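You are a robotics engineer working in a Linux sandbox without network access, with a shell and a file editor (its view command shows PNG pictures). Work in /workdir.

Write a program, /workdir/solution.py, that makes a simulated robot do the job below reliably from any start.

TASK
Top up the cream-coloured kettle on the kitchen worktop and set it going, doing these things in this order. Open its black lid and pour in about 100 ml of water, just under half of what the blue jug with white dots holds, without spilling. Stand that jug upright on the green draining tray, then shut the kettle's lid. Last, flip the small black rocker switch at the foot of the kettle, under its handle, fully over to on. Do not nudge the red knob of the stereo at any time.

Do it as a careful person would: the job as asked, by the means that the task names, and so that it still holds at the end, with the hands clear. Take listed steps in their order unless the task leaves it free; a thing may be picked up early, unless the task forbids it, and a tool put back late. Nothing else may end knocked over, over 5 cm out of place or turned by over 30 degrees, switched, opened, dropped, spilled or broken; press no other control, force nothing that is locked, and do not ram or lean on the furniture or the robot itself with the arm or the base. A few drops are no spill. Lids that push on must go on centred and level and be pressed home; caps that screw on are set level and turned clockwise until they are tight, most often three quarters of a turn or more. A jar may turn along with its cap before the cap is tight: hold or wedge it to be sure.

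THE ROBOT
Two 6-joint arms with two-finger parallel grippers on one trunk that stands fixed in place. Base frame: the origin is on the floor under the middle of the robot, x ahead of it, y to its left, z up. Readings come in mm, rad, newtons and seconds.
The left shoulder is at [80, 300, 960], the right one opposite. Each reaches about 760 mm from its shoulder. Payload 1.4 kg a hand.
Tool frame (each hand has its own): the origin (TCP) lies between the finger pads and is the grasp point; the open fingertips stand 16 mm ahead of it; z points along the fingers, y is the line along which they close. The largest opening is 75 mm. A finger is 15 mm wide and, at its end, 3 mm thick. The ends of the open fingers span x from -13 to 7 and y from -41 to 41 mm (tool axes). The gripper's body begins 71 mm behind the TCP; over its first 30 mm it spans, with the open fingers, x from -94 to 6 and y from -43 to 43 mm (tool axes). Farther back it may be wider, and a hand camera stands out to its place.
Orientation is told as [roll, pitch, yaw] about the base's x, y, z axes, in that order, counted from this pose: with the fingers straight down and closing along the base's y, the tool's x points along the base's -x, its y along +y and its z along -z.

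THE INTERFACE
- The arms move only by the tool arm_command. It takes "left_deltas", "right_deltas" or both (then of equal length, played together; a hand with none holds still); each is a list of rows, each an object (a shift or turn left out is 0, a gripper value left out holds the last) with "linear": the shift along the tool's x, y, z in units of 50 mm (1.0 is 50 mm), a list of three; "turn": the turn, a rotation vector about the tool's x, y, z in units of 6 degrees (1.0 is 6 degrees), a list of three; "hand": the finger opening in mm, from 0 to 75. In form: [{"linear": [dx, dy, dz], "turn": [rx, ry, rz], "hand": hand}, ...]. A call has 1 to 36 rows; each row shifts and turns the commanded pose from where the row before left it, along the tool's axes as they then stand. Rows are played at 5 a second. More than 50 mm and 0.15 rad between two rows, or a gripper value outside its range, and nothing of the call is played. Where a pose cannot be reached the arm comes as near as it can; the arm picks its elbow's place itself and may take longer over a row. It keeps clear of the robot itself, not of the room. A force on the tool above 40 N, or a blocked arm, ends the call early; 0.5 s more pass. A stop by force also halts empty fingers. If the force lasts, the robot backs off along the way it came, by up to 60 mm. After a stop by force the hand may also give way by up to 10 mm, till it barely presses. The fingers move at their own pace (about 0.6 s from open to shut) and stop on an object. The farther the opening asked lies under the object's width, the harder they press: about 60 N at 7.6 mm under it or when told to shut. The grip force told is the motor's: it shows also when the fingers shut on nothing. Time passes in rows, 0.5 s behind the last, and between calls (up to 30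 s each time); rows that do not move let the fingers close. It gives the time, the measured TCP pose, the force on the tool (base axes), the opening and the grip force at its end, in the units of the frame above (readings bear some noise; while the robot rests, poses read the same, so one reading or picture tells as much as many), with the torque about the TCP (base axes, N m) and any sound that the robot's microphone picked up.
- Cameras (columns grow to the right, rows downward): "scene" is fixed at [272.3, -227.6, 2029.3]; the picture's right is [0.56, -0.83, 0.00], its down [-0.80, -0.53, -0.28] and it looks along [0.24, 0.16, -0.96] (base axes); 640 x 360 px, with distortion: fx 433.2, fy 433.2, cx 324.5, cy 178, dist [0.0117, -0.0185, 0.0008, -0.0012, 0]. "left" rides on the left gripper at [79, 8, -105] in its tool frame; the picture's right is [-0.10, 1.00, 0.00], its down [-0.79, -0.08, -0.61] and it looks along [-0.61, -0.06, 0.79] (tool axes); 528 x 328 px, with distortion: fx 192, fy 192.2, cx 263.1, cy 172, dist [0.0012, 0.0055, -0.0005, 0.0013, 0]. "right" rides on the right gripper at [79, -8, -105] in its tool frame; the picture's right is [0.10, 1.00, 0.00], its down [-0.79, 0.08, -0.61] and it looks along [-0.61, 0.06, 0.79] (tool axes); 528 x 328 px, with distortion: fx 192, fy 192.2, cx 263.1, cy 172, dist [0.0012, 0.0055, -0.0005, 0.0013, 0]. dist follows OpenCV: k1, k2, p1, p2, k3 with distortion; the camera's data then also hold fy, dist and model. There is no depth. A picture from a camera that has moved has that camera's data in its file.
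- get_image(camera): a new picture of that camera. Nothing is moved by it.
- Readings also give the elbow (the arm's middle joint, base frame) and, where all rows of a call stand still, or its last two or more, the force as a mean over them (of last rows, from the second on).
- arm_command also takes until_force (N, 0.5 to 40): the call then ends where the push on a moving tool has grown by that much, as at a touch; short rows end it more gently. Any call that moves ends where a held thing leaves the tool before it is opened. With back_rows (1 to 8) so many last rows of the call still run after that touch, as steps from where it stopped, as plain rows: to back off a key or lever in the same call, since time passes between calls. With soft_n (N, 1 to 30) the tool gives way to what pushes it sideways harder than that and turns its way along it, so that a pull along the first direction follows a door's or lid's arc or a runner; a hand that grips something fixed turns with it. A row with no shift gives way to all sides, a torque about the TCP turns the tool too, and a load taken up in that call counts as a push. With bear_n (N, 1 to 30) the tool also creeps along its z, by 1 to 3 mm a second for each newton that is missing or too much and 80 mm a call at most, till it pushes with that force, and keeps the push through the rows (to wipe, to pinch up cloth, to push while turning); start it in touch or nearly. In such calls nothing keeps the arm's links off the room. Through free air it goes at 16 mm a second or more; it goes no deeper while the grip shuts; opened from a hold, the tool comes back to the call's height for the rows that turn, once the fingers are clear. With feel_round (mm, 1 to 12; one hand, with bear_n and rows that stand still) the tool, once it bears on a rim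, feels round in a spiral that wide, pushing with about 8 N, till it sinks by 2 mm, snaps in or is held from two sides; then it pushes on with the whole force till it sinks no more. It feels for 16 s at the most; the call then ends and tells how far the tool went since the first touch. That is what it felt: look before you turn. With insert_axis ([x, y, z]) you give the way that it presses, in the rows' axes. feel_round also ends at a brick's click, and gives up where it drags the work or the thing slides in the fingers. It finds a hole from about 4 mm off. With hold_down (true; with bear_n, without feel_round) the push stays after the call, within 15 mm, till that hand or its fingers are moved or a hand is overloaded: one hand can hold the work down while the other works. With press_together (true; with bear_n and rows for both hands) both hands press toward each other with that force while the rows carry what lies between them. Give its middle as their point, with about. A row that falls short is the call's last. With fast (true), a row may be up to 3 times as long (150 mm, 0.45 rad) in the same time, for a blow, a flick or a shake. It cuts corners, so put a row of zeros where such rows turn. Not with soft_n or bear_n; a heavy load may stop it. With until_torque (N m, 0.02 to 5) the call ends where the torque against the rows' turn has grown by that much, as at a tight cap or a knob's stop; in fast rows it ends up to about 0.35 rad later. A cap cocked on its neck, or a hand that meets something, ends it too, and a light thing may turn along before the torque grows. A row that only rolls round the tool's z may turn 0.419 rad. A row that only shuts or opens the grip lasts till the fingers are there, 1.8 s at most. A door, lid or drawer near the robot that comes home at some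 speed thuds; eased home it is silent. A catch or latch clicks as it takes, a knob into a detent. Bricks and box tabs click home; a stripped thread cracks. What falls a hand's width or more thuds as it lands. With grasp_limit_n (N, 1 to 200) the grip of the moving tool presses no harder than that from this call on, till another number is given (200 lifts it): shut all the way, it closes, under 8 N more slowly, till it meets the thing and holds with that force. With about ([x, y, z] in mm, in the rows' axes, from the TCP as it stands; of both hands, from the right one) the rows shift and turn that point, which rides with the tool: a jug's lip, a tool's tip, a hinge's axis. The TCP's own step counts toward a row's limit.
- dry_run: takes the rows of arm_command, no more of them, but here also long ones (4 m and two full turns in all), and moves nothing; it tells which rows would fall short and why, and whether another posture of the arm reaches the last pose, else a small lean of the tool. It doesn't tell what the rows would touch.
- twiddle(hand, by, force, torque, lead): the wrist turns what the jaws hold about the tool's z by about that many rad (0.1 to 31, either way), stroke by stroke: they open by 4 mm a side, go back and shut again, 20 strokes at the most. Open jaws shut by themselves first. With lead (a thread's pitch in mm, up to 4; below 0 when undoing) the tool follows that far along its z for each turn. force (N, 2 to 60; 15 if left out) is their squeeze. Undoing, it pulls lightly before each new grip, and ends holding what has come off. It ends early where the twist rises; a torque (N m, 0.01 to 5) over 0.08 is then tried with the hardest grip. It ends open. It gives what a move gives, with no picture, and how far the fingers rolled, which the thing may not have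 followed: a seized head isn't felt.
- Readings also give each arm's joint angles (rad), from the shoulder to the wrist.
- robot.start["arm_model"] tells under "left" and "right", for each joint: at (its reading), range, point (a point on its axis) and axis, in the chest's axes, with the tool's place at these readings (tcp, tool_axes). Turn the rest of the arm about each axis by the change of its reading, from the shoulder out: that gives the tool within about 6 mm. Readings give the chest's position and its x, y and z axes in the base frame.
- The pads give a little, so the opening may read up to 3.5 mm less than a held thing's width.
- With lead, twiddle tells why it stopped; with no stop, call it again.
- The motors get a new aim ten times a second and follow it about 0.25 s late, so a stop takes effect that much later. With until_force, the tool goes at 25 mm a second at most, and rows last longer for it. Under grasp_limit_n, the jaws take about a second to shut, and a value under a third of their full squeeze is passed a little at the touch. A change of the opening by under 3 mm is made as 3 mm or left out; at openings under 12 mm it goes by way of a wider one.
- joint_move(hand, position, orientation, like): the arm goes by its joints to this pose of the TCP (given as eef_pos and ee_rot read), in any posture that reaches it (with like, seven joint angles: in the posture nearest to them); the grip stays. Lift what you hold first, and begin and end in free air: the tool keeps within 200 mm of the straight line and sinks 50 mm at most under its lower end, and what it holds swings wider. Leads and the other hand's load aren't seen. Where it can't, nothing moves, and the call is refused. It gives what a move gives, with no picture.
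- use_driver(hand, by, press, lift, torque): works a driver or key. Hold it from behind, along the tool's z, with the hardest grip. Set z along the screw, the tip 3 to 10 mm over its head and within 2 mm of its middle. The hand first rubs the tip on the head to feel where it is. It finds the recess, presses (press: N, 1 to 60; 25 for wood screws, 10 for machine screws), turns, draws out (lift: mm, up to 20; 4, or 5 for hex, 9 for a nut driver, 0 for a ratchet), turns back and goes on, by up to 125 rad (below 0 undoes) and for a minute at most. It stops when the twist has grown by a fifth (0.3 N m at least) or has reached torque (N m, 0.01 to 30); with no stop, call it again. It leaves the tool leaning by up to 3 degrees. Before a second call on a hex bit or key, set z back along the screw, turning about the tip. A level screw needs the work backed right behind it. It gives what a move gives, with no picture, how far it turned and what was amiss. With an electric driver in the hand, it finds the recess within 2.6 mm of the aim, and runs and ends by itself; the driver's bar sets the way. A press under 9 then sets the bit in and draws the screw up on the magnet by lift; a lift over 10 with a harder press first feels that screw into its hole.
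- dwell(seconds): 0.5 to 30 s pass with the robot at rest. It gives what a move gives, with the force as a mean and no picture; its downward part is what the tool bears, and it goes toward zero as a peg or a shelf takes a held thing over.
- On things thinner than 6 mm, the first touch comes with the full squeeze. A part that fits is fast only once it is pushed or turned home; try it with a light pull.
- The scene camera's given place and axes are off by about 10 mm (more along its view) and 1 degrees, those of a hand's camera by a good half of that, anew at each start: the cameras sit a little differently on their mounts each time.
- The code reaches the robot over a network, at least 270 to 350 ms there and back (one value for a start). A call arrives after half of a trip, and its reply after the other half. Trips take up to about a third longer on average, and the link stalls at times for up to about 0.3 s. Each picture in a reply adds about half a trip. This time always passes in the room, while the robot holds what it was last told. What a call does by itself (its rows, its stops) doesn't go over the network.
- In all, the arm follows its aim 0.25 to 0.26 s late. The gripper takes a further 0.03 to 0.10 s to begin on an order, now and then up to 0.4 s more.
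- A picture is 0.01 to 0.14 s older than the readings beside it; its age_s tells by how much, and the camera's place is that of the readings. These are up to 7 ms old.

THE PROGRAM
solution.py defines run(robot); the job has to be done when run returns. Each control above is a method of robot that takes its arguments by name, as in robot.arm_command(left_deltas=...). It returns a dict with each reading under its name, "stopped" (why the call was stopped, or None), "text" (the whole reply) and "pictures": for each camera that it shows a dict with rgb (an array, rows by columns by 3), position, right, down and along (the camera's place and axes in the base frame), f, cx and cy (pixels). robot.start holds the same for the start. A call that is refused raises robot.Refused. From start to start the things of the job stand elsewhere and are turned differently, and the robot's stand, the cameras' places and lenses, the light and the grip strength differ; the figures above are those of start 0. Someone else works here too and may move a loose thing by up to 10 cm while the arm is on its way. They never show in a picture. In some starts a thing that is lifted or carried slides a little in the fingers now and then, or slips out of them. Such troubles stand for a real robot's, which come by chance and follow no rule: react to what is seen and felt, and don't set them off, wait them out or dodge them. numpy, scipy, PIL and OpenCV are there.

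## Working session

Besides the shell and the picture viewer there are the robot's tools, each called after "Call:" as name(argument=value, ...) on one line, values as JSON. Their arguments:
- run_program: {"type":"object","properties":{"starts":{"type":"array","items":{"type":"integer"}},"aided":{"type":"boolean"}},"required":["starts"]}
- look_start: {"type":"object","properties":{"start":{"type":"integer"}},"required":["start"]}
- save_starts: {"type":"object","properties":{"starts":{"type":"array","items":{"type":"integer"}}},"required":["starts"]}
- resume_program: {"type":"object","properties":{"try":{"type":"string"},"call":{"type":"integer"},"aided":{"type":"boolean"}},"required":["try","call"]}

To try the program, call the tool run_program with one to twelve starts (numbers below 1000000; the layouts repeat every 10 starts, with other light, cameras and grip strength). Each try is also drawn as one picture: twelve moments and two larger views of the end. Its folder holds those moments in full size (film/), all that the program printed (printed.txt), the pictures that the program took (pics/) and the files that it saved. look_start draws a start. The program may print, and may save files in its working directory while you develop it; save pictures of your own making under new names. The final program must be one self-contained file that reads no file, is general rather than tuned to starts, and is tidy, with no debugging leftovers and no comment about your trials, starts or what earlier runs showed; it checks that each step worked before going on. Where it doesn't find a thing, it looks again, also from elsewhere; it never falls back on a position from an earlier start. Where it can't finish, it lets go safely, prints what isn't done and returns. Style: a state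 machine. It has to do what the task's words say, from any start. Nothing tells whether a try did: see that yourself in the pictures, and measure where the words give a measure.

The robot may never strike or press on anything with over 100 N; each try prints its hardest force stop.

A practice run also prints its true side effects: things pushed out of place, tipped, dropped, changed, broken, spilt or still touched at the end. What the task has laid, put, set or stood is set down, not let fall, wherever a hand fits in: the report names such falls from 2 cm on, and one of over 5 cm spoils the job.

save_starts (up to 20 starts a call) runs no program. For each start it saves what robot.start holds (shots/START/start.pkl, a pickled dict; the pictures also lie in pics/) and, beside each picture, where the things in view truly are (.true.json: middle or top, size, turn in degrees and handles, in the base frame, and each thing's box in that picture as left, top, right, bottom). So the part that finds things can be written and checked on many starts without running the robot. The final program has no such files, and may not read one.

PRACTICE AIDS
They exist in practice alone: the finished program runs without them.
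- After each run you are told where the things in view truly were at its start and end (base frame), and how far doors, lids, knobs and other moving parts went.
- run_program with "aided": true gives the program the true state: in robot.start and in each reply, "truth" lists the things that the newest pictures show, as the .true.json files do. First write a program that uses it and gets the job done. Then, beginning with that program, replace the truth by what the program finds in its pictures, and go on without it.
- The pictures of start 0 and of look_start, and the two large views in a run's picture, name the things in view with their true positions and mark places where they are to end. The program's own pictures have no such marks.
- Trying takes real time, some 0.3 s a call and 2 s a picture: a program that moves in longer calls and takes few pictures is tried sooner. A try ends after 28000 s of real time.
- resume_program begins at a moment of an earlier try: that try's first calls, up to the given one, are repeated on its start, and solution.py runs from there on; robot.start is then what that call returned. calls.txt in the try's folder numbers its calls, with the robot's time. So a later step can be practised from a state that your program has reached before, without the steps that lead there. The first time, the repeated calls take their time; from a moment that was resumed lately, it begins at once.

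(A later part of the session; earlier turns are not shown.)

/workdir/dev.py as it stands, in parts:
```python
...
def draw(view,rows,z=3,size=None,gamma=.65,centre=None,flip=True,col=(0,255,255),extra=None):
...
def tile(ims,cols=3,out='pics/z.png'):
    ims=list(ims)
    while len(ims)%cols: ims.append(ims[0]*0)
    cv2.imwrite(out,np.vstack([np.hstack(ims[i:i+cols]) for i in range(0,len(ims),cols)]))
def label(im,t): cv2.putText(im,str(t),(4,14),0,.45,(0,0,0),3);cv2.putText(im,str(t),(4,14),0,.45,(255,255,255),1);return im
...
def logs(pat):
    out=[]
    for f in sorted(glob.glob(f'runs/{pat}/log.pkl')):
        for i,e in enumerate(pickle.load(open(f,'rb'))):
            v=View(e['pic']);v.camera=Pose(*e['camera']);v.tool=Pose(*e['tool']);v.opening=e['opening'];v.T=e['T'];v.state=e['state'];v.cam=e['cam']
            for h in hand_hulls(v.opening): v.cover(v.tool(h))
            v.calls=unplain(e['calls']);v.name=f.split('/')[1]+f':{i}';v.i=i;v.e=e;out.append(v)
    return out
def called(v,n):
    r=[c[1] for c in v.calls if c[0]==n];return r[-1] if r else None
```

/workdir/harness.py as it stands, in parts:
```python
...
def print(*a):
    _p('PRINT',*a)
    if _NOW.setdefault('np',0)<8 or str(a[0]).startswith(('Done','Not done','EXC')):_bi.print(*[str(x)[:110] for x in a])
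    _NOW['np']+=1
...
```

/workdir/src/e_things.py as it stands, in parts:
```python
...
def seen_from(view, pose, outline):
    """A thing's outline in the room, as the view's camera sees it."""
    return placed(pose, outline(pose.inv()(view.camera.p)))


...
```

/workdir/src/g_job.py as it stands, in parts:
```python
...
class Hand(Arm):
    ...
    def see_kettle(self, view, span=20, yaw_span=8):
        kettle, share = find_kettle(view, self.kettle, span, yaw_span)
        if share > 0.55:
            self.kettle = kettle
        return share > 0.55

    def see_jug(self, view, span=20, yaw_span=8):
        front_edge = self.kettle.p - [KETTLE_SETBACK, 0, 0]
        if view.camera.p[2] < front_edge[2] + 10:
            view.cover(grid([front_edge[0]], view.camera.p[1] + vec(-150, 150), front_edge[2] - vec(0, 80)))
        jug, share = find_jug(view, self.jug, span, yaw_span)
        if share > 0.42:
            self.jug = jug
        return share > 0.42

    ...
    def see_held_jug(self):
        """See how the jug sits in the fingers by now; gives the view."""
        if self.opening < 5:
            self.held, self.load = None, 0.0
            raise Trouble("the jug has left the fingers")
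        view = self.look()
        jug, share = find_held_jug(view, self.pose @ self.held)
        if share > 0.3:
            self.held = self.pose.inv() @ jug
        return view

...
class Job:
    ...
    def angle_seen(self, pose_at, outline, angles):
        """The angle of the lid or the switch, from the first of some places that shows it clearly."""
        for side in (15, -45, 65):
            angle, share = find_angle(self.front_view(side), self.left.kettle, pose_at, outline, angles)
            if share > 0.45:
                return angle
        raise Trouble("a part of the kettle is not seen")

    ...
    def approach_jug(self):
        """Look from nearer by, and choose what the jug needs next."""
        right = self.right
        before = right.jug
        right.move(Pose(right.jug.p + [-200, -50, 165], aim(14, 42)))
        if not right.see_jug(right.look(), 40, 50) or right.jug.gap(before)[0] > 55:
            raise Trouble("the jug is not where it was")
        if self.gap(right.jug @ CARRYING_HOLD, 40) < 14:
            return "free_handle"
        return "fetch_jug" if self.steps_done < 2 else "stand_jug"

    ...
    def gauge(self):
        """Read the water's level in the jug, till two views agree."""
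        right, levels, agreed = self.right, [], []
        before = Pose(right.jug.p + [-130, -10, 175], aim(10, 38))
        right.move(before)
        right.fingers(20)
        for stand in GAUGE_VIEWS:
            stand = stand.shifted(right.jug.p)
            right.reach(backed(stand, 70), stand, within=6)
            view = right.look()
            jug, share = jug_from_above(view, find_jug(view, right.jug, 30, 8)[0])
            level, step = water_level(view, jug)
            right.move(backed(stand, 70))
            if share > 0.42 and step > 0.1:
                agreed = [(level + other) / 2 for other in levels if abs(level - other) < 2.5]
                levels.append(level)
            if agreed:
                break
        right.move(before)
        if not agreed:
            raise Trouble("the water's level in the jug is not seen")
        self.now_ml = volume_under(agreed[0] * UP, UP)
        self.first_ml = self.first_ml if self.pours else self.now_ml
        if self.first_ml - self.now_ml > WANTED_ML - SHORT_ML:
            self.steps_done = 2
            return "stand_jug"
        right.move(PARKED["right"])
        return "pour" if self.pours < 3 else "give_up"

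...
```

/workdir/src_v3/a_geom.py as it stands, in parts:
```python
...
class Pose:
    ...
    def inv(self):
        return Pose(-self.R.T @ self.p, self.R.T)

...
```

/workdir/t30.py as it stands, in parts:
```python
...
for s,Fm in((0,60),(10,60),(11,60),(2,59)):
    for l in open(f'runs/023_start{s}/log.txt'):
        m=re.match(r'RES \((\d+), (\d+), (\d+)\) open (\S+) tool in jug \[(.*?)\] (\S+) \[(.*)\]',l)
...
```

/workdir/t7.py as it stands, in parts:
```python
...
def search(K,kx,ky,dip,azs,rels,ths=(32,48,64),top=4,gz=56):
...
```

Call:
run_program(starts=[3,6,7,8], aided=true)

```text
start 3: the program ran to its end; ended at 508 s after 232 calls; force stops 0; side effects: none; picture: runs/024_start3/film.png
truly, at the start (base frame, mm): kettle lid middle [611.0, 67.0, 1045.0], turned to -0.0 degrees (shut 0.0, open 82.0); coffee bean jug middle [676.0, -110.0, 875.0], turned 180.0 degrees; kettle middle [610.0, 39.0, 944.0], turned -90.0 degrees; draining tray middle [633.0, -375.0, 842.0], turned -93.0 degrees; kettle switch middle [513.0, 15.0, 868.0], turned to -0.0 degrees (shut 0.0, open 14.0); stereo power knob middle [727.0, 205.0, 1020.0], turned to 0.0 degrees (shut 0.0, open 70.0); honey jar middle [560.0, 330.0, 883.0], turned -120.0 degrees; honey jar lid middle [560.0, 330.0, 936.0], turned -120.0 degrees; low crate middle [585.0, 420.0, 915.0], turned -90.0 degrees; far kitchen drawer middle [657.0, -410.0, 725.0], slid to 0.0 (shut 0.0, open 343.0); cream tub middle [610.0, 490.0, 897.0], turned -140.0 degrees; cream tub cap middle [610.0, 490.0, 957.0], turned -140.0 degrees; kettle base middle [610.0, 70.0, 841.0], turned -90.0 degrees; near kitchen drawer middle [657.0, 430.0, 725.0], slid to 0.0 (shut 0.0, open 343.0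); middle kitchen drawer middle [657.0, 10.0, 725.0], slid to 0.0 (shut 0.0, open 343.0); near cassette flap middle [731.0, 175.0, 911.0], turned to -0.0 degrees (shut 0.0, open 38.0)
truly, at the end (base frame, mm): kettle lid middle [611.0, 66.0, 1045.0], turned to -0.0 degrees (shut 0.0, open 82.0); coffee bean jug middle [615.0, -336.0, 879.0], turned -180.0 degrees; kettle middle [610.0, 38.0, 944.0], turned -90.0 degrees; draining tray middle [633.0, -375.0, 842.0], turned -93.0 degrees; kettle switch middle [515.0, 15.0, 859.0], turned to 14.0 degrees (shut 0.0, open 14.0); stereo power knob middle [727.0, 205.0, 1020.0], turned to 0.0 degrees (shut 0.0, open 70.0); honey jar lid middle [560.0, 330.0, 936.0], turned -120.0 degrees; honey jar middle [560.0, 330.0, 883.0], turned -120.0 degrees; low crate middle [585.0, 420.0, 915.0], turned -90.0 degrees; cream tub cap middle [610.0, 490.0, 957.0], turned -140.0 degrees; cream tub middle [610.0, 490.0, 897.0], turned -140.0 degrees; kettle base middle [610.0, 70.0, 841.0], turned -90.0 degrees
truly, parts that move: kettle lid turns from 0 (shut) to 82 (open) degrees: -0 at the start, -0 to 82 on the way, -0 at the end; kettle switch turns from 0 (shut) to 14 (open) degrees: -0 at the start, -0 to 14 on the way, 14 at the end; stereo power knob turns from 0 (shut) to 70 (open) degrees: 0 at the start, 0 to 0 on the way, 0 at the end; far kitchen drawer slides from 0 (shut) to 343 (open) mm: 0 at the start, 0 to 0 on the way, 0 at the end; near kitchen drawer slides from 0 (shut) to 343 (open) mm: 0 at the start, 0 to 0 on the way, 0 at the end; middle kitchen drawer slides from 0 (shut) to 343 (open) mm: 0 at the start, 0 to 0 on the way, 0 at the end; near cassette flap turns from 0 (shut) to 38 (open) degrees: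 -0 at the start, -0 to -0 on the way, -0 at the end; stereo volume knob turns from 0 (shut) to 240 (open) degrees: 0 at the start, 0 to 0 on the way, 0 at the end
In pour: the jug is not where it was.
Done.

start 6: the program ran to its end; ended at 371 s after 165 calls; force stops 0; side effects: none; picture: runs/024_start6/film.png
truly, at the start (base frame, mm): kettle lid middle [611.0, 117.0, 1045.0], turned to -0.0 degrees (shut 0.0, open 82.0); coffee bean jug middle [716.0, -99.0, 875.0], turned -150.0 degrees; kettle middle [610.0, 89.0, 944.0], turned -90.0 degrees; draining tray middle [708.0, -321.0, 842.0], turned 93.0 degrees; kettle switch middle [513.0, 65.0, 868.0], turned to -0.0 degrees (shut 0.0, open 14.0); stereo power knob middle [727.0, 255.0, 1020.0], turned to 0.0 degrees (shut 0.0, open 70.0); honey jar middle [560.0, 380.0, 883.0], turned -120.0 degrees; honey jar lid middle [560.0, 380.0, 936.0], turned -120.0 degrees; far kitchen drawer middle [657.0, -360.0, 725.0], slid to 0.0 (shut 0.0, open 343.0); low crate middle [585.0, 470.0, 915.0], turned -90.0 degrees; kettle base middle [610.0, 120.0, 841.0], turned -90.0 degrees; cream tub middle [610.0, 540.0, 897.0], turned -140.0 degrees; cream tub cap middle [610.0, 540.0, 957.0], turned -140.0 degrees; near kitchen drawer middle [657.0, 480.0, 725.0], slid to 0.0 (shut 0.0, open 343.0); near cassette flap middle [731.0, 225.0, 911.0], turned to -0.0 degrees (shut 0.0, open 38.0)
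truly, at the end (base frame, mm): kettle lid middle [615.0, 117.0, 1045.0], turned to -0.0 degrees (shut 0.0, open 82.0); coffee bean jug middle [588.0, -294.0, 879.0], turned 180.0 degrees; kettle middle [613.0, 89.0, 944.0], turned -93.0 degrees; draining tray middle [708.0, -321.0, 842.0], turned 93.0 degrees; kettle switch middle [517.0, 70.0, 859.0], turned to 14.0 degrees (shut 0.0, open 14.0); stereo power knob middle [727.0, 255.0, 1020.0], turned to 0.0 degrees (shut 0.0, open 70.0); honey jar lid middle [560.0, 380.0, 936.0], turned -120.0 degrees; honey jar middle [560.0, 380.0, 883.0], turned -120.0 degrees; low crate middle [585.0, 470.0, 915.0], turned -90.0 degrees; cream tub cap middle [610.0, 540.0, 957.0], turned -140.0 degrees; cream tub middle [610.0, 540.0, 897.0], turned -140.0 degrees; kettle base middle [610.0, 120.0, 841.0], turned -90.0 degrees; stereo volume knob middle [727.0, 160.0, 1020.0], turned to 0.0 degrees (shut 0.0, open 240.0)
truly, parts that move: kettle lid turns from 0 (shut) to 82 (open) degrees: -0 at the start, -0 to 82 on the way, -0 at the end; kettle switch turns from 0 (shut) to 14 (open) degrees: -0 at the start, -0 to 14 on the way, 14 at the end; stereo power knob turns from 0 (shut) to 70 (open) degrees: 0 at the start, 0 to 0 on the way, 0 at the end; far kitchen drawer slides from 0 (shut) to 343 (open) mm: 0 at the start, 0 to 0 on the way, 0 at the end; near kitchen drawer slides from 0 (shut) to 343 (open) mm: 0 at the start, 0 to 0 on the way, 0 at the end; near cassette flap turns from 0 (shut) to 38 (open) degrees: -0 at the start, -0 to -0 on the way, -0 at the end; stereo volume knob turns from 0 (shut) to 240 (open) degrees: 0 at the start, 0 to 0 on the way, 0 at the end; stereo tuning knob turns from 0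 (shut) to 270 (open) degrees: 0 at the start, 0 to 0 on the way, 0 at the end
Done.

start 7: the program ran to its end; ended at 381 s after 174 calls; force stops 0; side effects: none; picture: runs/024_start7/film.png
truly, at the start (base frame, mm): kettle lid middle [661.0, 117.0, 1045.0], turned to -0.0 degrees (shut 0.0, open 82.0); coffee bean jug middle [726.0, -60.0, 875.0], turned 180.0 degrees; kettle middle [660.0, 89.0, 944.0], turned -90.0 degrees; draining tray middle [694.0, -266.0, 842.0], turned -83.0 degrees; kettle switch middle [563.0, 65.0, 868.0], turned to -0.0 degrees (shut 0.0, open 14.0); stereo power knob middle [777.0, 255.0, 1020.0], turned to 0.0 degrees (shut 0.0, open 70.0); honey jar middle [610.0, 380.0, 883.0], turned -120.0 degrees; honey jar lid middle [610.0, 380.0, 936.0], turned -120.0 degrees; low crate middle [635.0, 470.0, 915.0], turned -90.0 degrees; kettle base middle [660.0, 120.0, 841.0], turned -90.0 degrees; far kitchen drawer middle [707.0, -360.0, 725.0], slid to 0.0 (shut 0.0, open 343.0); cream tub middle [660.0, 540.0, 897.0], turned -140.0 degrees; cream tub cap middle [660.0, 540.0, 957.0], turned -140.0 degrees; near cassette flap middle [781.0, 225.0, 911.0], turned to -0.0 degrees (shut 0.0, open 38.0); near kitchen drawer middle [707.0, 480.0, 725.0], slid to 0.0 (shut 0.0, open 343.0); middle kitchen drawer middle [707.0, 60.0, 725.0], slid to 0.0 (shut 0.0, open 343.0)
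truly, at the end (base frame, mm): kettle lid middle [661.0, 116.0, 1045.0], turned to -0.0 degrees (shut 0.0, open 82.0); coffee bean jug middle [644.0, -223.0, 879.0], turned 179.0 degrees; kettle middle [660.0, 88.0, 944.0], turned -90.0 degrees; draining tray middle [694.0, -266.0, 842.0], turned -82.0 degrees; kettle switch middle [565.0, 65.0, 859.0], turned to 14.0 degrees (shut 0.0, open 14.0); stereo power knob middle [777.0, 255.0, 1020.0], turned to 0.0 degrees (shut 0.0, open 70.0); honey jar lid middle [610.0, 380.0, 936.0], turned -120.0 degrees; honey jar middle [610.0, 380.0, 883.0], turned -120.0 degrees; low crate middle [635.0, 470.0, 915.0], turned -90.0 degrees; cream tub cap middle [660.0, 540.0, 957.0], turned -140.0 degrees; cream tub middle [660.0, 540.0, 897.0], turned -140.0 degrees; kettle base middle [660.0, 120.0, 841.0], turned -90.0 degrees
truly, parts that move: kettle lid turns from 0 (shut) to 82 (open) degrees: -0 at the start, -0 to 82 on the way, -0 at the end; kettle switch turns from 0 (shut) to 14 (open) degrees: -0 at the start, -0 to 14 on the way, 14 at the end; stereo power knob turns from 0 (shut) to 70 (open) degrees: 0 at the start, 0 to 0 on the way, 0 at the end; far kitchen drawer slides from 0 (shut) to 343 (open) mm: 0 at the start, 0 to 0 on the way, 0 at the end; near cassette flap turns from 0 (shut) to 38 (open) degrees: -0 at the start, -0 to -0 on the way, -0 at the end; near kitchen drawer slides from 0 (shut) to 343 (open) mm: 0 at the start, 0 to 0 on the way, 0 at the end; middle kitchen drawer slides from 0 (shut) to 343 (open) mm: 0 at the start, 0 to 0 on the way, 0 at the end; stereo volume knob turns from 0 (shut) to 240 (open) degrees: 0 at the start, 0 to 0 on the way, 0 at the end
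Done.

start 8: the program ran to its end; ended at 511 s after 238 calls; force stops 0; side effects: none; picture: runs/024_start8/film.png
truly, at the start (base frame, mm): kettle lid middle [611.0, 217.0, 1045.0], turned to -0.0 degrees (shut 0.0, open 82.0); coffee bean jug middle [676.0, 40.0, 875.0], turned 180.0 degrees; kettle middle [610.0, 189.0, 944.0], turned -90.0 degrees; draining tray middle [656.0, -185.0, 842.0], turned -97.0 degrees; kettle switch middle [513.0, 165.0, 868.0], turned to -0.0 degrees (shut 0.0, open 14.0); stereo power knob middle [727.0, 355.0, 1020.0], turned to 0.0 degrees (shut 0.0, open 70.0); kettle base middle [610.0, 220.0, 841.0], turned -90.0 degrees; honey jar middle [561.0, 481.0, 883.0], turned -120.0 degrees; honey jar lid middle [561.0, 481.0, 936.0], turned -120.0 degrees; far kitchen drawer middle [657.0, -260.0, 725.0], slid to 0.0 (shut 0.0, open 343.0); low crate middle [586.0, 571.0, 915.0], turned -90.0 degrees; near cassette flap middle [731.0, 325.0, 911.0], turned to -0.0 degrees (shut 0.0, open 38.0); middle kitchen drawer middle [657.0, 160.0, 725.0], slid to 0.0 (shut 0.0, open 343.0); far cassette flap middle [731.0, 195.0, 911.0], turned to -0.0 degrees (shut 0.0, open 38.0); stereo volume knob middle [727.0, 260.0, 1020.0], turned to 0.0 degrees (shut 0.0, open 240.0); stereo tuning knob middle [727.0, 165.0, 1020.0], turned to 0.0 degrees (shut 0.0, open 270.0)
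truly, at the end (base frame, mm): kettle lid middle [613.0, 217.0, 1045.0], turned to -0.0 degrees (shut 0.0, open 82.0); coffee bean jug middle [543.0, -124.0, 879.0], turned 178.0 degrees; kettle middle [612.0, 189.0, 944.0], turned -91.0 degrees; draining tray middle [656.0, -185.0, 842.0], turned -97.0 degrees; kettle switch middle [516.0, 168.0, 859.0], turned to 14.0 degrees (shut 0.0, open 14.0); stereo power knob middle [727.0, 355.0, 1020.0], turned to 0.0 degrees (shut 0.0, open 70.0); honey jar lid middle [561.0, 481.0, 936.0], turned -120.0 degrees; honey jar middle [561.0, 481.0, 883.0], turned -120.0 degrees; kettle base middle [610.0, 220.0, 841.0], turned -90.0 degrees; low crate middle [586.0, 571.0, 915.0], turned -90.0 degrees; stereo volume knob middle [727.0, 260.0, 1020.0], turned to 0.0 degrees (shut 0.0, open 240.0); cream tub cap middle [611.0, 640.0, 957.0], turned -140.0 degrees; near cassette flap middle [731.0, 325.0, 911.0], turned to -0.0 degrees (shut 0.0, open 38.0); stereo tuning knob middle [727.0, 165.0, 1020.0], turned to 0.0 degrees (shut 0.0, open 270.0)
truly, parts that move: kettle lid turns from 0 (shut) to 82 (open) degrees: -0 at the start, -0 to 82 on the way, -0 at the end; kettle switch turns from 0 (shut) to 14 (open) degrees: -0 at the start, -0 to 14 on the way, 14 at the end; stereo power knob turns from 0 (shut) to 70 (open) degrees: 0 at the start, 0 to 0 on the way, 0 at the end; far kitchen drawer slides from 0 (shut) to 343 (open) mm: 0 at the start, 0 to 0 on the way, 0 at the end; near cassette flap turns from 0 (shut) to 38 (open) degrees: -0 at the start, -0 to -0 on the way, -0 at the end; middle kitchen drawer slides from 0 (shut) to 343 (open) mm: 0 at the start, 0 to 0 on the way, 0 at the end; far cassette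 flap turns from 0 (shut) to 38 (open) degrees: -0 at the start, -0 to -0 on the way, -0 at the end; stereo volume knob turns from 0 (shut) to 240 (open) degrees: 0 at the start, 0 to 0 on the way, 0 at the end
In gauge: the water's level in the jug is not seen.
Done.
```

```bash
cd /workdir && cat > sm.sh <<'E'
#!/bin/bash
# compact summary of logs: sm.sh 024
for d in runs/$1_*; do echo "-- $d"; python3 - $d <<'P'
import sys,re
o=[]
for l in open(sys.argv[1]+'/log.txt'):
    l=l.strip()
    if l.startswith('=='):o.append('\n '*(l.split()[1] in('gauge','pour','stand_jug','find_kettle'))+l.split()[1]+l.split()[2])
    elif l.startswith('find_held_jug'):m=re.search(r'tilt (\S+)\), (\S+)\)(?:.*tilt (\d+))?',l);o.append(f'h{float(m[1]):.0f}/{m[3]}/{m[2]}')
    elif l.startswith('find_jug'):m=re.search(r'yaw (\S+) tilt \S+\), (\S+)\)(?:.*yaw (\S+) tilt)?',l);o.append(f'j{m[2]}'+(f'!y{(float(m[1])-float(m[3])+180)%360-180:.0f}' if m[3] and abs((float(m[1])-float(m[3])+180)%360-180)>4 else ''))
    elif l.startswith('find_kettle'):m=re.search(r'\), (\S+)\)',l);o.append(f'k{m[1]}') if float(m[1])<.65 else 0
    elif l.startswith('jug_from'):o.append('a'+re.search(r'\), (\S+)\)',l)[1])
    elif l.startswith('water'):o.append('w'+l.split('(')[1].replace(', ','/').strip(') '))
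    elif l.startswith('find_angle'):o.append('A'+l.split('(')[1].replace(', ','/').replace(')  TRUE ','='))
    elif l.startswith('shut'):o.append('g'+l.split()[1])
    elif l.startswith(('ML','TROUBLE','calls')):o.append(l)
    elif l.startswith('TEXT') and 'heard' not in l:o.append(l[:90])
print(*o)
P
done
E
chmod +x sm.sh; ./sm.sh 024
```

```text
-- runs/024_start3

 find_kettle#2 open_lid#4 A-3.00/0.54=-0.0 g22.3 A84.00/0.74=82.0 find_jug#21 j0.75 approach_jug#23 j0.81 free_handle#25 j0.64 g13.0 j0.72 fetch_jug#36 j0.78 g11.2 h6/10/0.70 g11.2 h18/21/0.77 
 gauge#58 j0.24 a0.22 w51.71/0.21 j0.48 a0.70 w56.70/0.16 j0.74 a0.73 w57.30/0.18 ML (164.54, 164.54) 
 pour#71 j0.19 TROUBLE the jug is not where it was 
 find_kettle#76 open_lid#78 A84.00/0.73=82.0 find_jug#81 j0.75 approach_jug#83 j0.84 fetch_jug#85 j0.79 g11.2 h1/3/0.64 g11.2 h1/3/0.75 
 gauge#106 j0.73 a0.71 w56.37/0.29 j0.65 a0.68 w54.97/0.25 ML (159.74, 159.74) 
 pour#117 j0.80 j0.77 g11.2 h3/2/0.70 g10.8 h0/1/0.80 h39/39/0.76 h77/77/0.70 h76/76/0.72 h4/4/0.70 
 gauge#157 j0.63 a0.62 w23.95/0.56 j0.67 a0.66 w24.36/0.44 ML (159.74, 55.25) 
 stand_jug#166 j0.79 g11.2 h1/0/0.82 g11.2 h1/2/0.88 h1/3/0.92 j0.90 shut_lid#192 A83.00/0.66=81.9 g23.0 A-2.00/0.55=-0.0 switch_on#213 A-2.00/0.92=0.0 g0.0 A13.00/0.78=14.0 calls 232 t 507.8 cpu 31.496317385
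-- runs/024_start6

 find_kettle#2 open_lid#4 A-2.00/0.58=-0.0 g22.9 A82.00/0.61=82.0 find_jug#20 j0.68!y6 approach_jug#22 j0.83 fetch_jug#24 j0.77 g11.0 h2/1/0.80 g10.8 h0/1/0.92 
 gauge#46 j0.66 a0.65 w55.55/0.30 j0.73 a0.73 w56.01/0.28 ML (161.34, 161.34) 
 pour#56 j0.79 j0.81 g11.0 h1/1/0.73 g10.8 h4/1/0.66 h38/38/0.68 h74/75/0.68 h76/76/0.69 h0/4/0.74 
 gauge#95 j0.63 a0.62 w22.99/0.55 j0.73 a0.73 w24.30/0.52 ML (161.34, 53.58) 
 stand_jug#104 j0.78 g11.0 h1/1/0.84 g10.8 h1/1/0.88 h0/3/0.90 j0.89 shut_lid#129 A82.00/0.59=81.8 g23.2 A-1.00/0.56=-0.0 switch_on#149 A-1.00/0.73=0.0 g0.0 A13.00/0.57=14.0 calls 165 t 371.1 cpu 18.600891888
-- runs/024_start7

 find_kettle#2 open_lid#4 A-1.00/0.61=-0.0 g20.5 A81.00/0.69=82.0 find_jug#20 j0.56 approach_jug#22 j0.72 free_handle#24 j0.57 g12.8 j0.71 fetch_jug#37 j0.75 g10.9 h0/1/0.82 g10.9 h1/0/0.86 
 gauge#58 j0.67 a0.67 w55.57/0.24 j0.70 a0.73 w56.52/0.22 ML (161.34, 161.34) 
 pour#68 j0.83 j0.73 g11.2 h5/2/0.67 g11.2 h1/4/0.59 h38/38/0.66 h76/75/0.68 h75/75/0.73 h1/1/0.75 
 gauge#106 j0.65 a0.66 w24.77/0.41 j0.74 a0.75 w26.30/0.44 ML (161.34, 60.25) 
 stand_jug#115 j0.77 g10.9 h0/1/0.81 g10.9 h2/1/0.92 h1/2/0.93 j0.89 shut_lid#141 A82.00/0.65=81.9 g22.4 A-2.00/0.63=-0.0 switch_on#158 A-1.00/0.92=0.0 g0.0 A14.00/0.77=14.0 calls 174 t 380.9 cpu 20.198097249
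-- runs/024_start8

 find_kettle#2 open_lid#4 A-1.00/0.50=-0.0 g23.2 A83.00/0.66=82.0 find_jug#20 j0.49 approach_jug#22 j0.73 free_handle#24 j0.63 g12.9 j0.65 fetch_jug#37 j0.71 g11.4 h1/1/0.80 g11.4 h24/34/0.52 
 gauge#57 j0.12!y7 a0.17 w18.12/0.01 j0.76 a0.77 w56.70/0.11 j0.12!y5 a0.13 w20.29/0.01 TROUBLE the water's level in the jug is not seen 
 find_kettle#72 open_lid#74 A83.00/0.64=82.0 find_jug#77 k0.64 j0.57 approach_jug#79 j0.72 fetch_jug#81 j0.81 g11.0 h13/12/0.82 j0.83 g11.0 h1/2/0.83 g11.0 h1/1/0.93 
 gauge#119 j0.70 a0.72 w55.68/0.27 j0.71 a0.70 w55.95/0.24 ML (161.34, 161.34) 
 pour#131 j0.83 j0.65 g10.6 h1/0/0.69 g10.6 h2/1/0.74 h38/38/0.82 h76/76/0.83 h76/76/0.81 h0/2/0.77 
 gauge#169 j0.66 a0.64 w23.91/0.51 j0.69 a0.70 w24.45/0.44 ML (161.34, 55.25) 
 stand_jug#179 j0.68 g11.0 h1/1/0.72 g10.6 h1/2/0.90 h1/4/0.94 j0.90 shut_lid#204 A83.00/0.64=81.8 g23.2 A-1.00/0.61=-0.0 switch_on#222 A-1.00/0.83=0.0 g0.0 A13.00/0.66=14.0 calls 238 t 511.3 cpu 29.432542973
```

View /workdir/runs/024_start7/film.png

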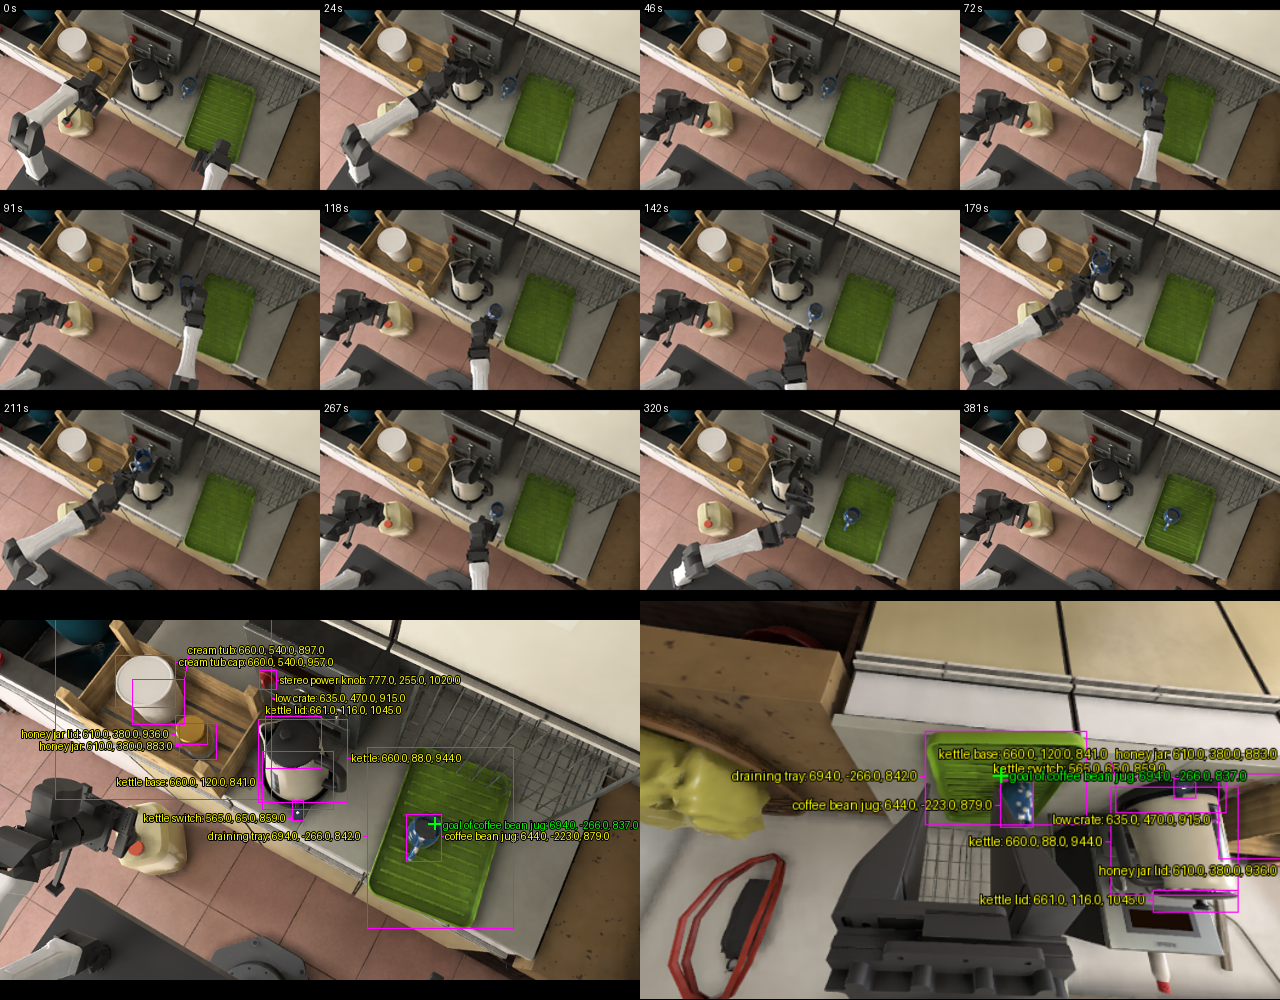

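```bash
cd /workdir; for s in 8 3; do echo "-- $s"; awk '/^== fetch_jug/{c++} /^== gauge/{if(c)exit} c==1' runs/024_start$s/log.txt | cut -c1-175; done; python3 - <<'P'
from dev import *
ims=[]
for s in (8,3):
    V=[v for v in logs(f'024_start{s}') if called(v,'find_held_jug')][:2]
    for v in V:
        j=called(v,'find_held_jug')[0];t=v.T['coffee bean jug']
        print(s,v.i,'tool in jug',(j.inv()@v.tool).p,t)
        ims.append(label(draw(v,seen_from(v,j,jug_outline),z=1.6,size=(400,260),centre=(264,130)),f"{s}:{v.i} true tilt {t['tilt']}"))
tile(ims,2)
P
```

```text
-- 8
== fetch_jug #37 t=78.5
    move r #39 [616.7 -10.2 919.9] err [ 1.  -5.3  6.6] [ 0.1 -0.6 -0.9] trim [-0.4 -3.7  3.5] lag 4 F [-7.3, -2.6, -1.8]
    move r #40 [616.7 -10.2 919.9] err [ 1.  -2.1  3.9] [ 0.1 -0.1 -0.2] trim [-1.2  0.6 -1.8] lag 7 F [-6.1, -2.5, -0.4]
    move r #41 [616.7 -10.2 919.9] err [ 0.1 -0.3  3.6] [-0.1 -0.3  0.1] trim [-2.   2.3 -4.8] lag 9 F [-0.5, 0.7, 0.9]
  look8 right #42 t=86.1 at [617.7 -10.2 923.5] offs [ 2.   3.9 -5.1  5.4  5.1  0.9] open 39.9
   find_kettle (P([607.5 230.8 828. ] yaw -90.0 tilt 0.0), 0.89)  TRUE [609.  219.3] z 846.0 yaw -90.0 tilt 0
   find_jug (P([685.1  69.4 828.1] yaw -133.0 tilt 0.0), 0.71)  TRUE [691.6  63.2] z 830.0 yaw -134.0 tilt 0
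    move r #43 [624.1   4.  903. ] err [-0.7  1.1  2.1] [-0.  -0.3  1.2] trim [-1.9  2.2 -4.5] lag 7 F [-5.2, -3.0, 1.2]
    move r #44 [639.4  20.4 886.1] err [0.  0.7 1.8] [ 0.1 -0.4  1.1] trim [-1.7  2.  -4.2] lag 6 F [-9.8, -4.3, -0.4]
   shut 11.4 33.3
    move r #46 [639.4  20.4 918.1] err [1.5 0.9 3.8] [ 0.3 -0.7  0.4] trim [-1.6  1.8 -3.8] lag 33 F [5.1, 2.1, -1.7]
  look9 right #47 t=98.3 at [641.8  21.4 920.8] offs [ 2.   4.  -5.2  5.5  5.   0.8] open 11.4
   find_held_jug (P([686.7  70.  859.9] yaw -132.3 tilt 0.6), 0.80)  TRUE [693.1  63.7] z 861.0 yaw -132.0 tilt 1
   shut 11.4 33.1
    move r #49 [640.1  20.8 941. ] err [ 2.1  2.1 10.4] [ 0.4 -1.5  0.4] trim [-1.5  1.7 -3.6] lag 27 F [-9.8, -4.9, -4.7]
    move r #50 [495.6  18.  931. ] err [ 4.2  1.1 -3.4] [ 0.2 -0.   0.2] trim [-0.2  0.2 -0.4] lag 33 F [8.8, 6.5, -2.5]
    move r #51 [475.6  52.8 924.5] err [ 4.4 -0.1  8.7] [ 1.  -1.4 -0.2] trim [-0.1  0.2 -0.3] lag 22 F [-4.4, -6.5, -3.7]
  look10 right #52 t=110.0 at [482.   50.9 931.8] offs [ 1.7  4.3 -5.6  6.   5.1  0.7] open 11.0
   find_held_jug (P([506.9  52.8 851.8] yaw -176.4 tilt 23.7), 0.52)  TRUE [529.4  43. ] z 828.0 yaw -175.0 tilt 34
    move r #53 [474.8  52.9 888.7] err [16.2  7.2 41.4] [ 3.7 -5.5 -1.4] trim [-0.1  0.1 -0.3] lag 15 F [-1.3, -2.3, 3.7]
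    move r #54 [474.8  52.9 876.7] err [19.5  9.4 52.1] [ 4.8 -7.2 -2. ] trim [-0.1  0.1 -0.2] lag 26 F [-1.8, -0.7, 5.8]
    move r #55 [474.8  52.9 926.8] err [3.9 3.3 0.2] [ 0.9 -1.1 -0.4] trim [0. 0. 0.] lag 5 F [-3.3, -2.6, -2.0]
    move r #57 [431.5  50.5 957.1] err [ 2.1  1.5 -5.8] [-0.3  0.2  0.2] trim [0. 0. 0.] lag 6 F [-0.9, -0.7, -1.6]
-- 3
== fetch_jug #36 t=78.1
    move r #38 [ 612.  -161.3  920.9] err [-0.4 -1.4  2.5] [ 0.3 -0.6  0.1] trim [0. 0. 0.] lag 3 F [-5.4, -1.0, -1.3]
  look8 right #39 t=83.5 at [ 611.3 -162.6  923.7] offs [ 0.5  1.1 -1.4  1.5  1.1 -1.1] open 40.3
   find_kettle (P([612.1  81.  828.2] yaw -88.6 tilt 0.0), 0.78)  TRUE [610.   70.3] z 846.0 yaw -90.0 tilt 0
   find_jug (P([693.5 -88.4 830.5] yaw -140.4 tilt 0.0), 0.78)  TRUE [694.5 -91.8] z 830.0 yaw -141.0 tilt 0
    move r #40 [ 624.6 -145.3  905.4] err [-2.9 -1.5  3. ] [0.1 0.3 0.4] trim [0. 0. 0.] lag 4 F [-6.5, -2.2, -0.2]
    move r #41 [ 624.6 -145.3  905.4] err [2.3 0.2 3.7] [ 0.1 -0.7 -0.2] trim [ 2.3  1.2 -2.4] lag 6 F [0.2, -0.9, 0.5]
    move r #42 [ 624.6 -145.3  905.4] err [1.9 0.2 2.5] [ 0.  -0.6 -0. ] trim [ 0.5  1.1 -5.3] lag 8 F [-0.9, -1.0, 1.0]
    move r #43 [ 624.6 -145.3  905.4] err [1.7 0.3 0.7] [ 0.  -0.3 -0. ] trim [-1.   0.9 -7.3] lag 9 F [-6.3, -1.8, 0.8]
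    move r #44 [ 641.9 -131.   888.5] err [-2.9 -1.6 -3.3] [-0.   0.4  0. ] trim [-0.9  0.8 -6.8] lag 5 F [-6.9, -1.8, 0.7]
    move r #45 [ 641.9 -131.   888.5] err [ 1.3 -0.1  0.9] [ 0.1 -0.1  0.1] trim [ 1.4  2.1 -4.1] lag 6 F [-6.4, -1.6, -0.4]
   shut 11.2 36.9
    move r #47 [ 641.9 -131.   920.5] err [  1.2   0.5 -13.6] [-0.3  0.9 -0.4] trim [ 1.2  1.9 -3.8] lag 47 F [-6.0, -1.8, -5.2]
  look9 right #48 t=101.6 at [ 643.6 -131.   910.1] offs [ 0.6  0.7 -0.9  1.   1.2 -1.2] open 11.2
   find_held_jug (P([686.9 -95.  842. ] yaw -140.7 tilt 5.5), 0.70)  TRUE [690.5 -95.8] z 829.0 yaw -141.0 tilt 10
   shut 11.2 59.9
    move r #50 [ 645.6 -128.5  944.9] err [ 3.3  2.7 -9.1] [-0.6  0.1 -0. ] trim [ 1.1  1.7 -3.4] lag 44 F [9.6, 1.1, -1.9]
    move r #51 [ 503.3 -131.8  934.9] err [5.6 0.8 1.1] [ 0.2 -0.8  0. ] trim [ 0.1  0.2 -0.4] lag 31 F [6.5, 1.2, -3.3]
    move r #52 [ 483.3 -131.6  929. ] err [ 3.2  0.7 -0.1] [-0.2 -0.4  0.2] trim [ 0.1  0.2 -0.4] lag 32 F [4.7, 1.0, -2.2]
  look10 right #53 t=112.4 at [ 487.2 -132.4  928.2] offs [ 0.2  1.1 -1.4  1.5  0.7 -1.6] open 11.2
   find_held_jug (P([ 524.7 -128.5  852. ] yaw -175.7 tilt 17.7), 0.77)  TRUE [ 536.4 -132.4] z 835.0 yaw -176.0 tilt 21
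    move r #54 [ 478.8 -131.5  891.6] err [14.7  4.1 27. ] [ 1.7 -5.4 -0.6] trim [ 0.1  0.2 -0.3] lag 3 F [-6.3, -4.0, 1.4]
    move r #55 [ 478.8 -131.5  879.6] err [20.1  6.2 36.8] [ 2.5 -6.8 -0.6] trim [ 0.1  0.1 -0.3] lag 11 F [-0.6, -1.0, 3.2]
    move r #56 [ 478.8 -131.5  914.4] err [ 1.6  0.9 -4.6] [ 0.2 -0.4  0. ] trim [0. 0. 0.] lag 5 F [0.9, 0.5, -3.0]
    move r #58 [ 434.2 -134.9  941.2] err [ 2.5  0.  -1.1] [ 0.1 -0.3  0. ] trim [0. 0. 0.] lag 3 F [2.8, 1.7, -0.1]
8 9 tool in jug [66.2   0.19 60.82] {'name': 'coffee bean jug', 'centre': [678.0, 47.0, 907.0], 'size': [120.0, 68.0, 90.0], 'yaw': -132.0, 'tilt': 1, 'foot_top_z': [861.0, 952.0], 'handles': [[643.0, 8.0, 916.0]]}
8 10 tool in jug [54.91 -0.72 63.24] {'name': 'coffee bean jug', 'centre': [507.0, 41.0, 899.0], 'size': [120.0, 68.0, 90.0], 'yaw': -175.0, 'tilt': 34, 'foot_top_z': [828.0, 970.0], 'handles': [[469.0, 38.0, 936.0]]}
3 9 tool in jug [62.54  0.44 62.4 ] {'name': 'coffee bean jug', 'centre': [673.0, -110.0, 884.0], 'size': [120.0, 68.0, 90.0], 'yaw': -141.0, 'tilt': 10, 'foot_top_z': [829.0, 940.0], 'handles': [[635.0, -142.0, 903.0]]}
3 10 tool in jug [59.09  1.29 61.04] {'name': 'coffee bean jug', 'centre': [514.0, -134.0, 898.0], 'size': [120.0, 68.0, 90.0], 'yaw': -176.0, 'tilt': 21, 'foot_top_z': [835.0, 962.0], 'handles': [[469.0, -137.0, 926.0]]}
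```

View /workdir/pics/z.png

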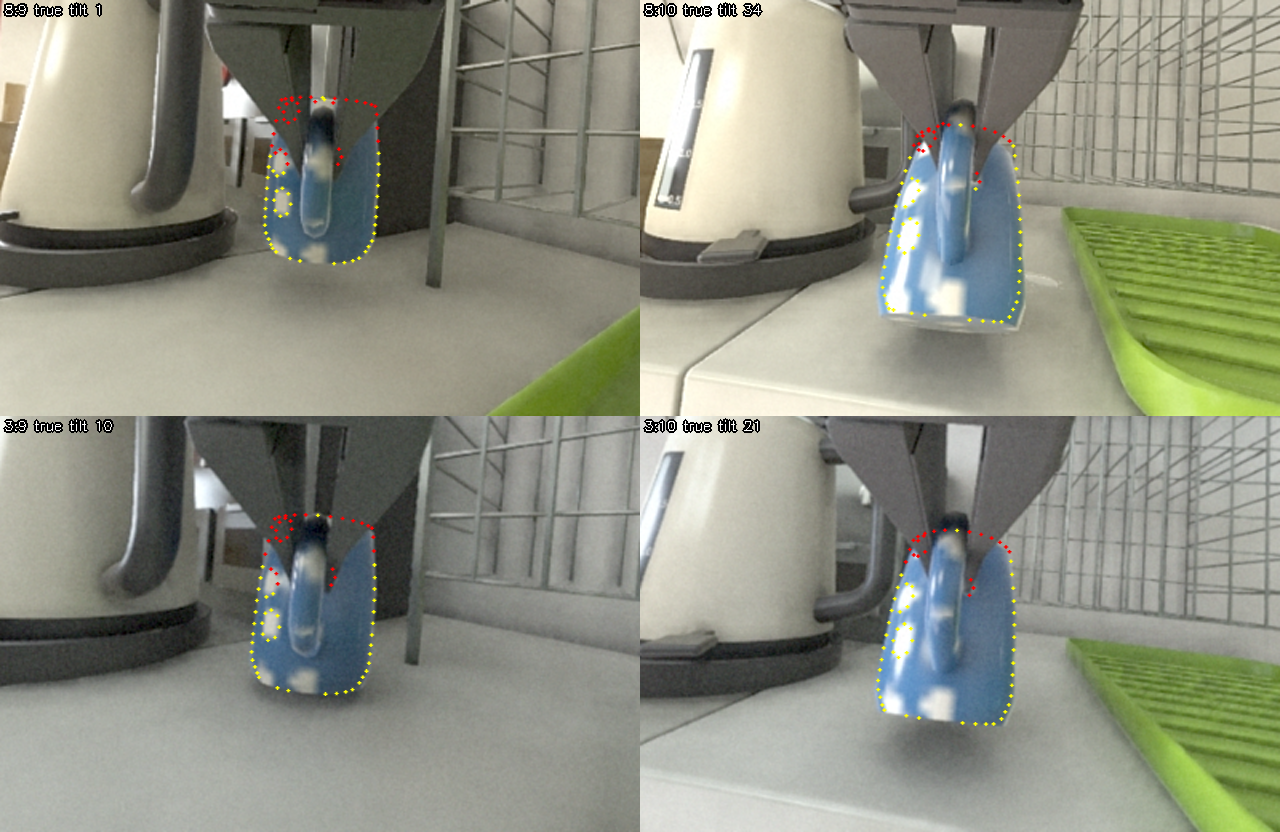

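```bash
cd /workdir && ls && wc -l src/*.py && cat mk.sh sm.sh rs.sh
```

```text
bundle.py
dev.py
e1.py
fitfing.py
fitj.py
fitk.py
fitl.py
harness.py
lib0.py
lib0b.py
mk.sh
mkcal.py
pics
rs.sh
runs
sheet.py
shots
sm.sh
solution.py
src
src_v1
src_v2
src_v3
start0
t1.py
t10.py
t11.py
t12.py
t13.py
t14.py
t15.py
t16.py
t17.py
t18.py
t19.py
t2.py
t20.py
t21.py
t22.py
t23.py
t24.py
t25.py
t26.py
t27.py
t28.py
t29.py
t3.py
t30.py
t31.py
t32.py
t33.py
t34.py
t35.py
t36.py
t37.py
t38.py
t4.py
t5.py
t6.py
t7.py
t8.py
t9.py
tab.py
util.py
vis0.py
x_hold.py
zz.py
   96 src/a_geom.py
  222 src/b_view.py
   43 src/c_hand.py
  178 src/d_arm.py
  257 src/e_things.py
   45 src/f_room.py
  479 src/g_job.py
 1320 total
#!/bin/bash
# mk.sh [final|quiet|verbose] [extra file]
cd /workdir
python3 - "$@" <<'P'
import glob,sys,re
mode=sys.argv[1]
s='\n\n\n'.join(open(f).read().strip('\n') for f in sorted(glob.glob('src/[a-g]_*.py')))+'\n'
if mode!='final':
    job=open('src/g_job.py').read();job=job[job.index('# ---- the states'):]
    if '# ---- the machine' in job: job=job[:job.index('# ---- the machine')]
    st=[n for n in re.findall(r'    def (\w+)\(self\)',job) if n!='run']
    s+=f'\nVERBOSE={mode=="verbose"}\nSTATES_TRACED={st}\n'
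    if len(sys.argv)>2: s+=open(sys.argv[2]).read()
    s+=open('harness.py').read()
open('solution.py','w').write(s);compile(s,'solution.py','exec')
P
#!/bin/bash
# compact summary of logs: sm.sh 024
for d in runs/$1_*; do echo "-- $d"; python3 - $d <<'P'
import sys,re
o=[]
for l in open(sys.argv[1]+'/log.txt'):
    l=l.strip()
    if l.startswith('=='):o.append('\n '*(l.split()[1] in('gauge','pour','stand_jug','find_kettle'))+l.split()[1]+l.split()[2])
    elif l.startswith('find_held_jug'):m=re.search(r'tilt (\S+)\), (\S+)\)(?:.*tilt (\d+))?',l);o.append(f'h{float(m[1]):.0f}/{m[3]}/{m[2]}')
    elif l.startswith('find_jug'):m=re.search(r'yaw (\S+) tilt \S+\), (\S+)\)(?:.*yaw (\S+) tilt)?',l);o.append(f'j{m[2]}'+(f'!y{(float(m[1])-float(m[3])+180)%360-180:.0f}' if m[3] and abs((float(m[1])-float(m[3])+180)%360-180)>4 else ''))
    elif l.startswith('find_kettle'):m=re.search(r'\), (\S+)\)',l);o.append(f'k{m[1]}') if float(m[1])<.65 else 0
    elif l.startswith('jug_from'):o.append('a'+re.search(r'\), (\S+)\)',l)[1])
    elif l.startswith('water'):o.append('w'+l.split('(')[1].replace(', ','/').strip(') '))
    elif l.startswith('find_angle'):o.append('A'+l.split('(')[1].replace(', ','/').replace(')  TRUE ','='))
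    elif l.startswith('shut'):o.append('g'+l.split()[1])
    elif l.startswith(('ML','TROUBLE','calls')):o.append(l)
    elif l.startswith('TEXT') and 'heard' not in l:o.append(l[:90])
print(*o)
P
done
#!/bin/bash
# rs.sh run_dir_glob n extra.py : solution.py that resumes from snapshot n with resumed(job) from extra.py
cd /workdir
python3 - "$@" <<'P'
import sys,glob,pickle,zlib,base64
d=glob.glob('runs/'+sys.argv[1])[0];n=int(sys.argv[2])
sn=pickle.load(open(d+'/snap.pkl','rb'))[n]
open('/tmp/extra.py','w').write(f'SNAP_N={n}\nSNAP={base64.b64encode(zlib.compress(pickle.dumps(sn,2)))!r}\n'+'\n'.join(sys.argv[4:])+'\n'+open(sys.argv[3]).read())
print(d,n)
P
./mk.sh quiet /tmp/extra.py
```

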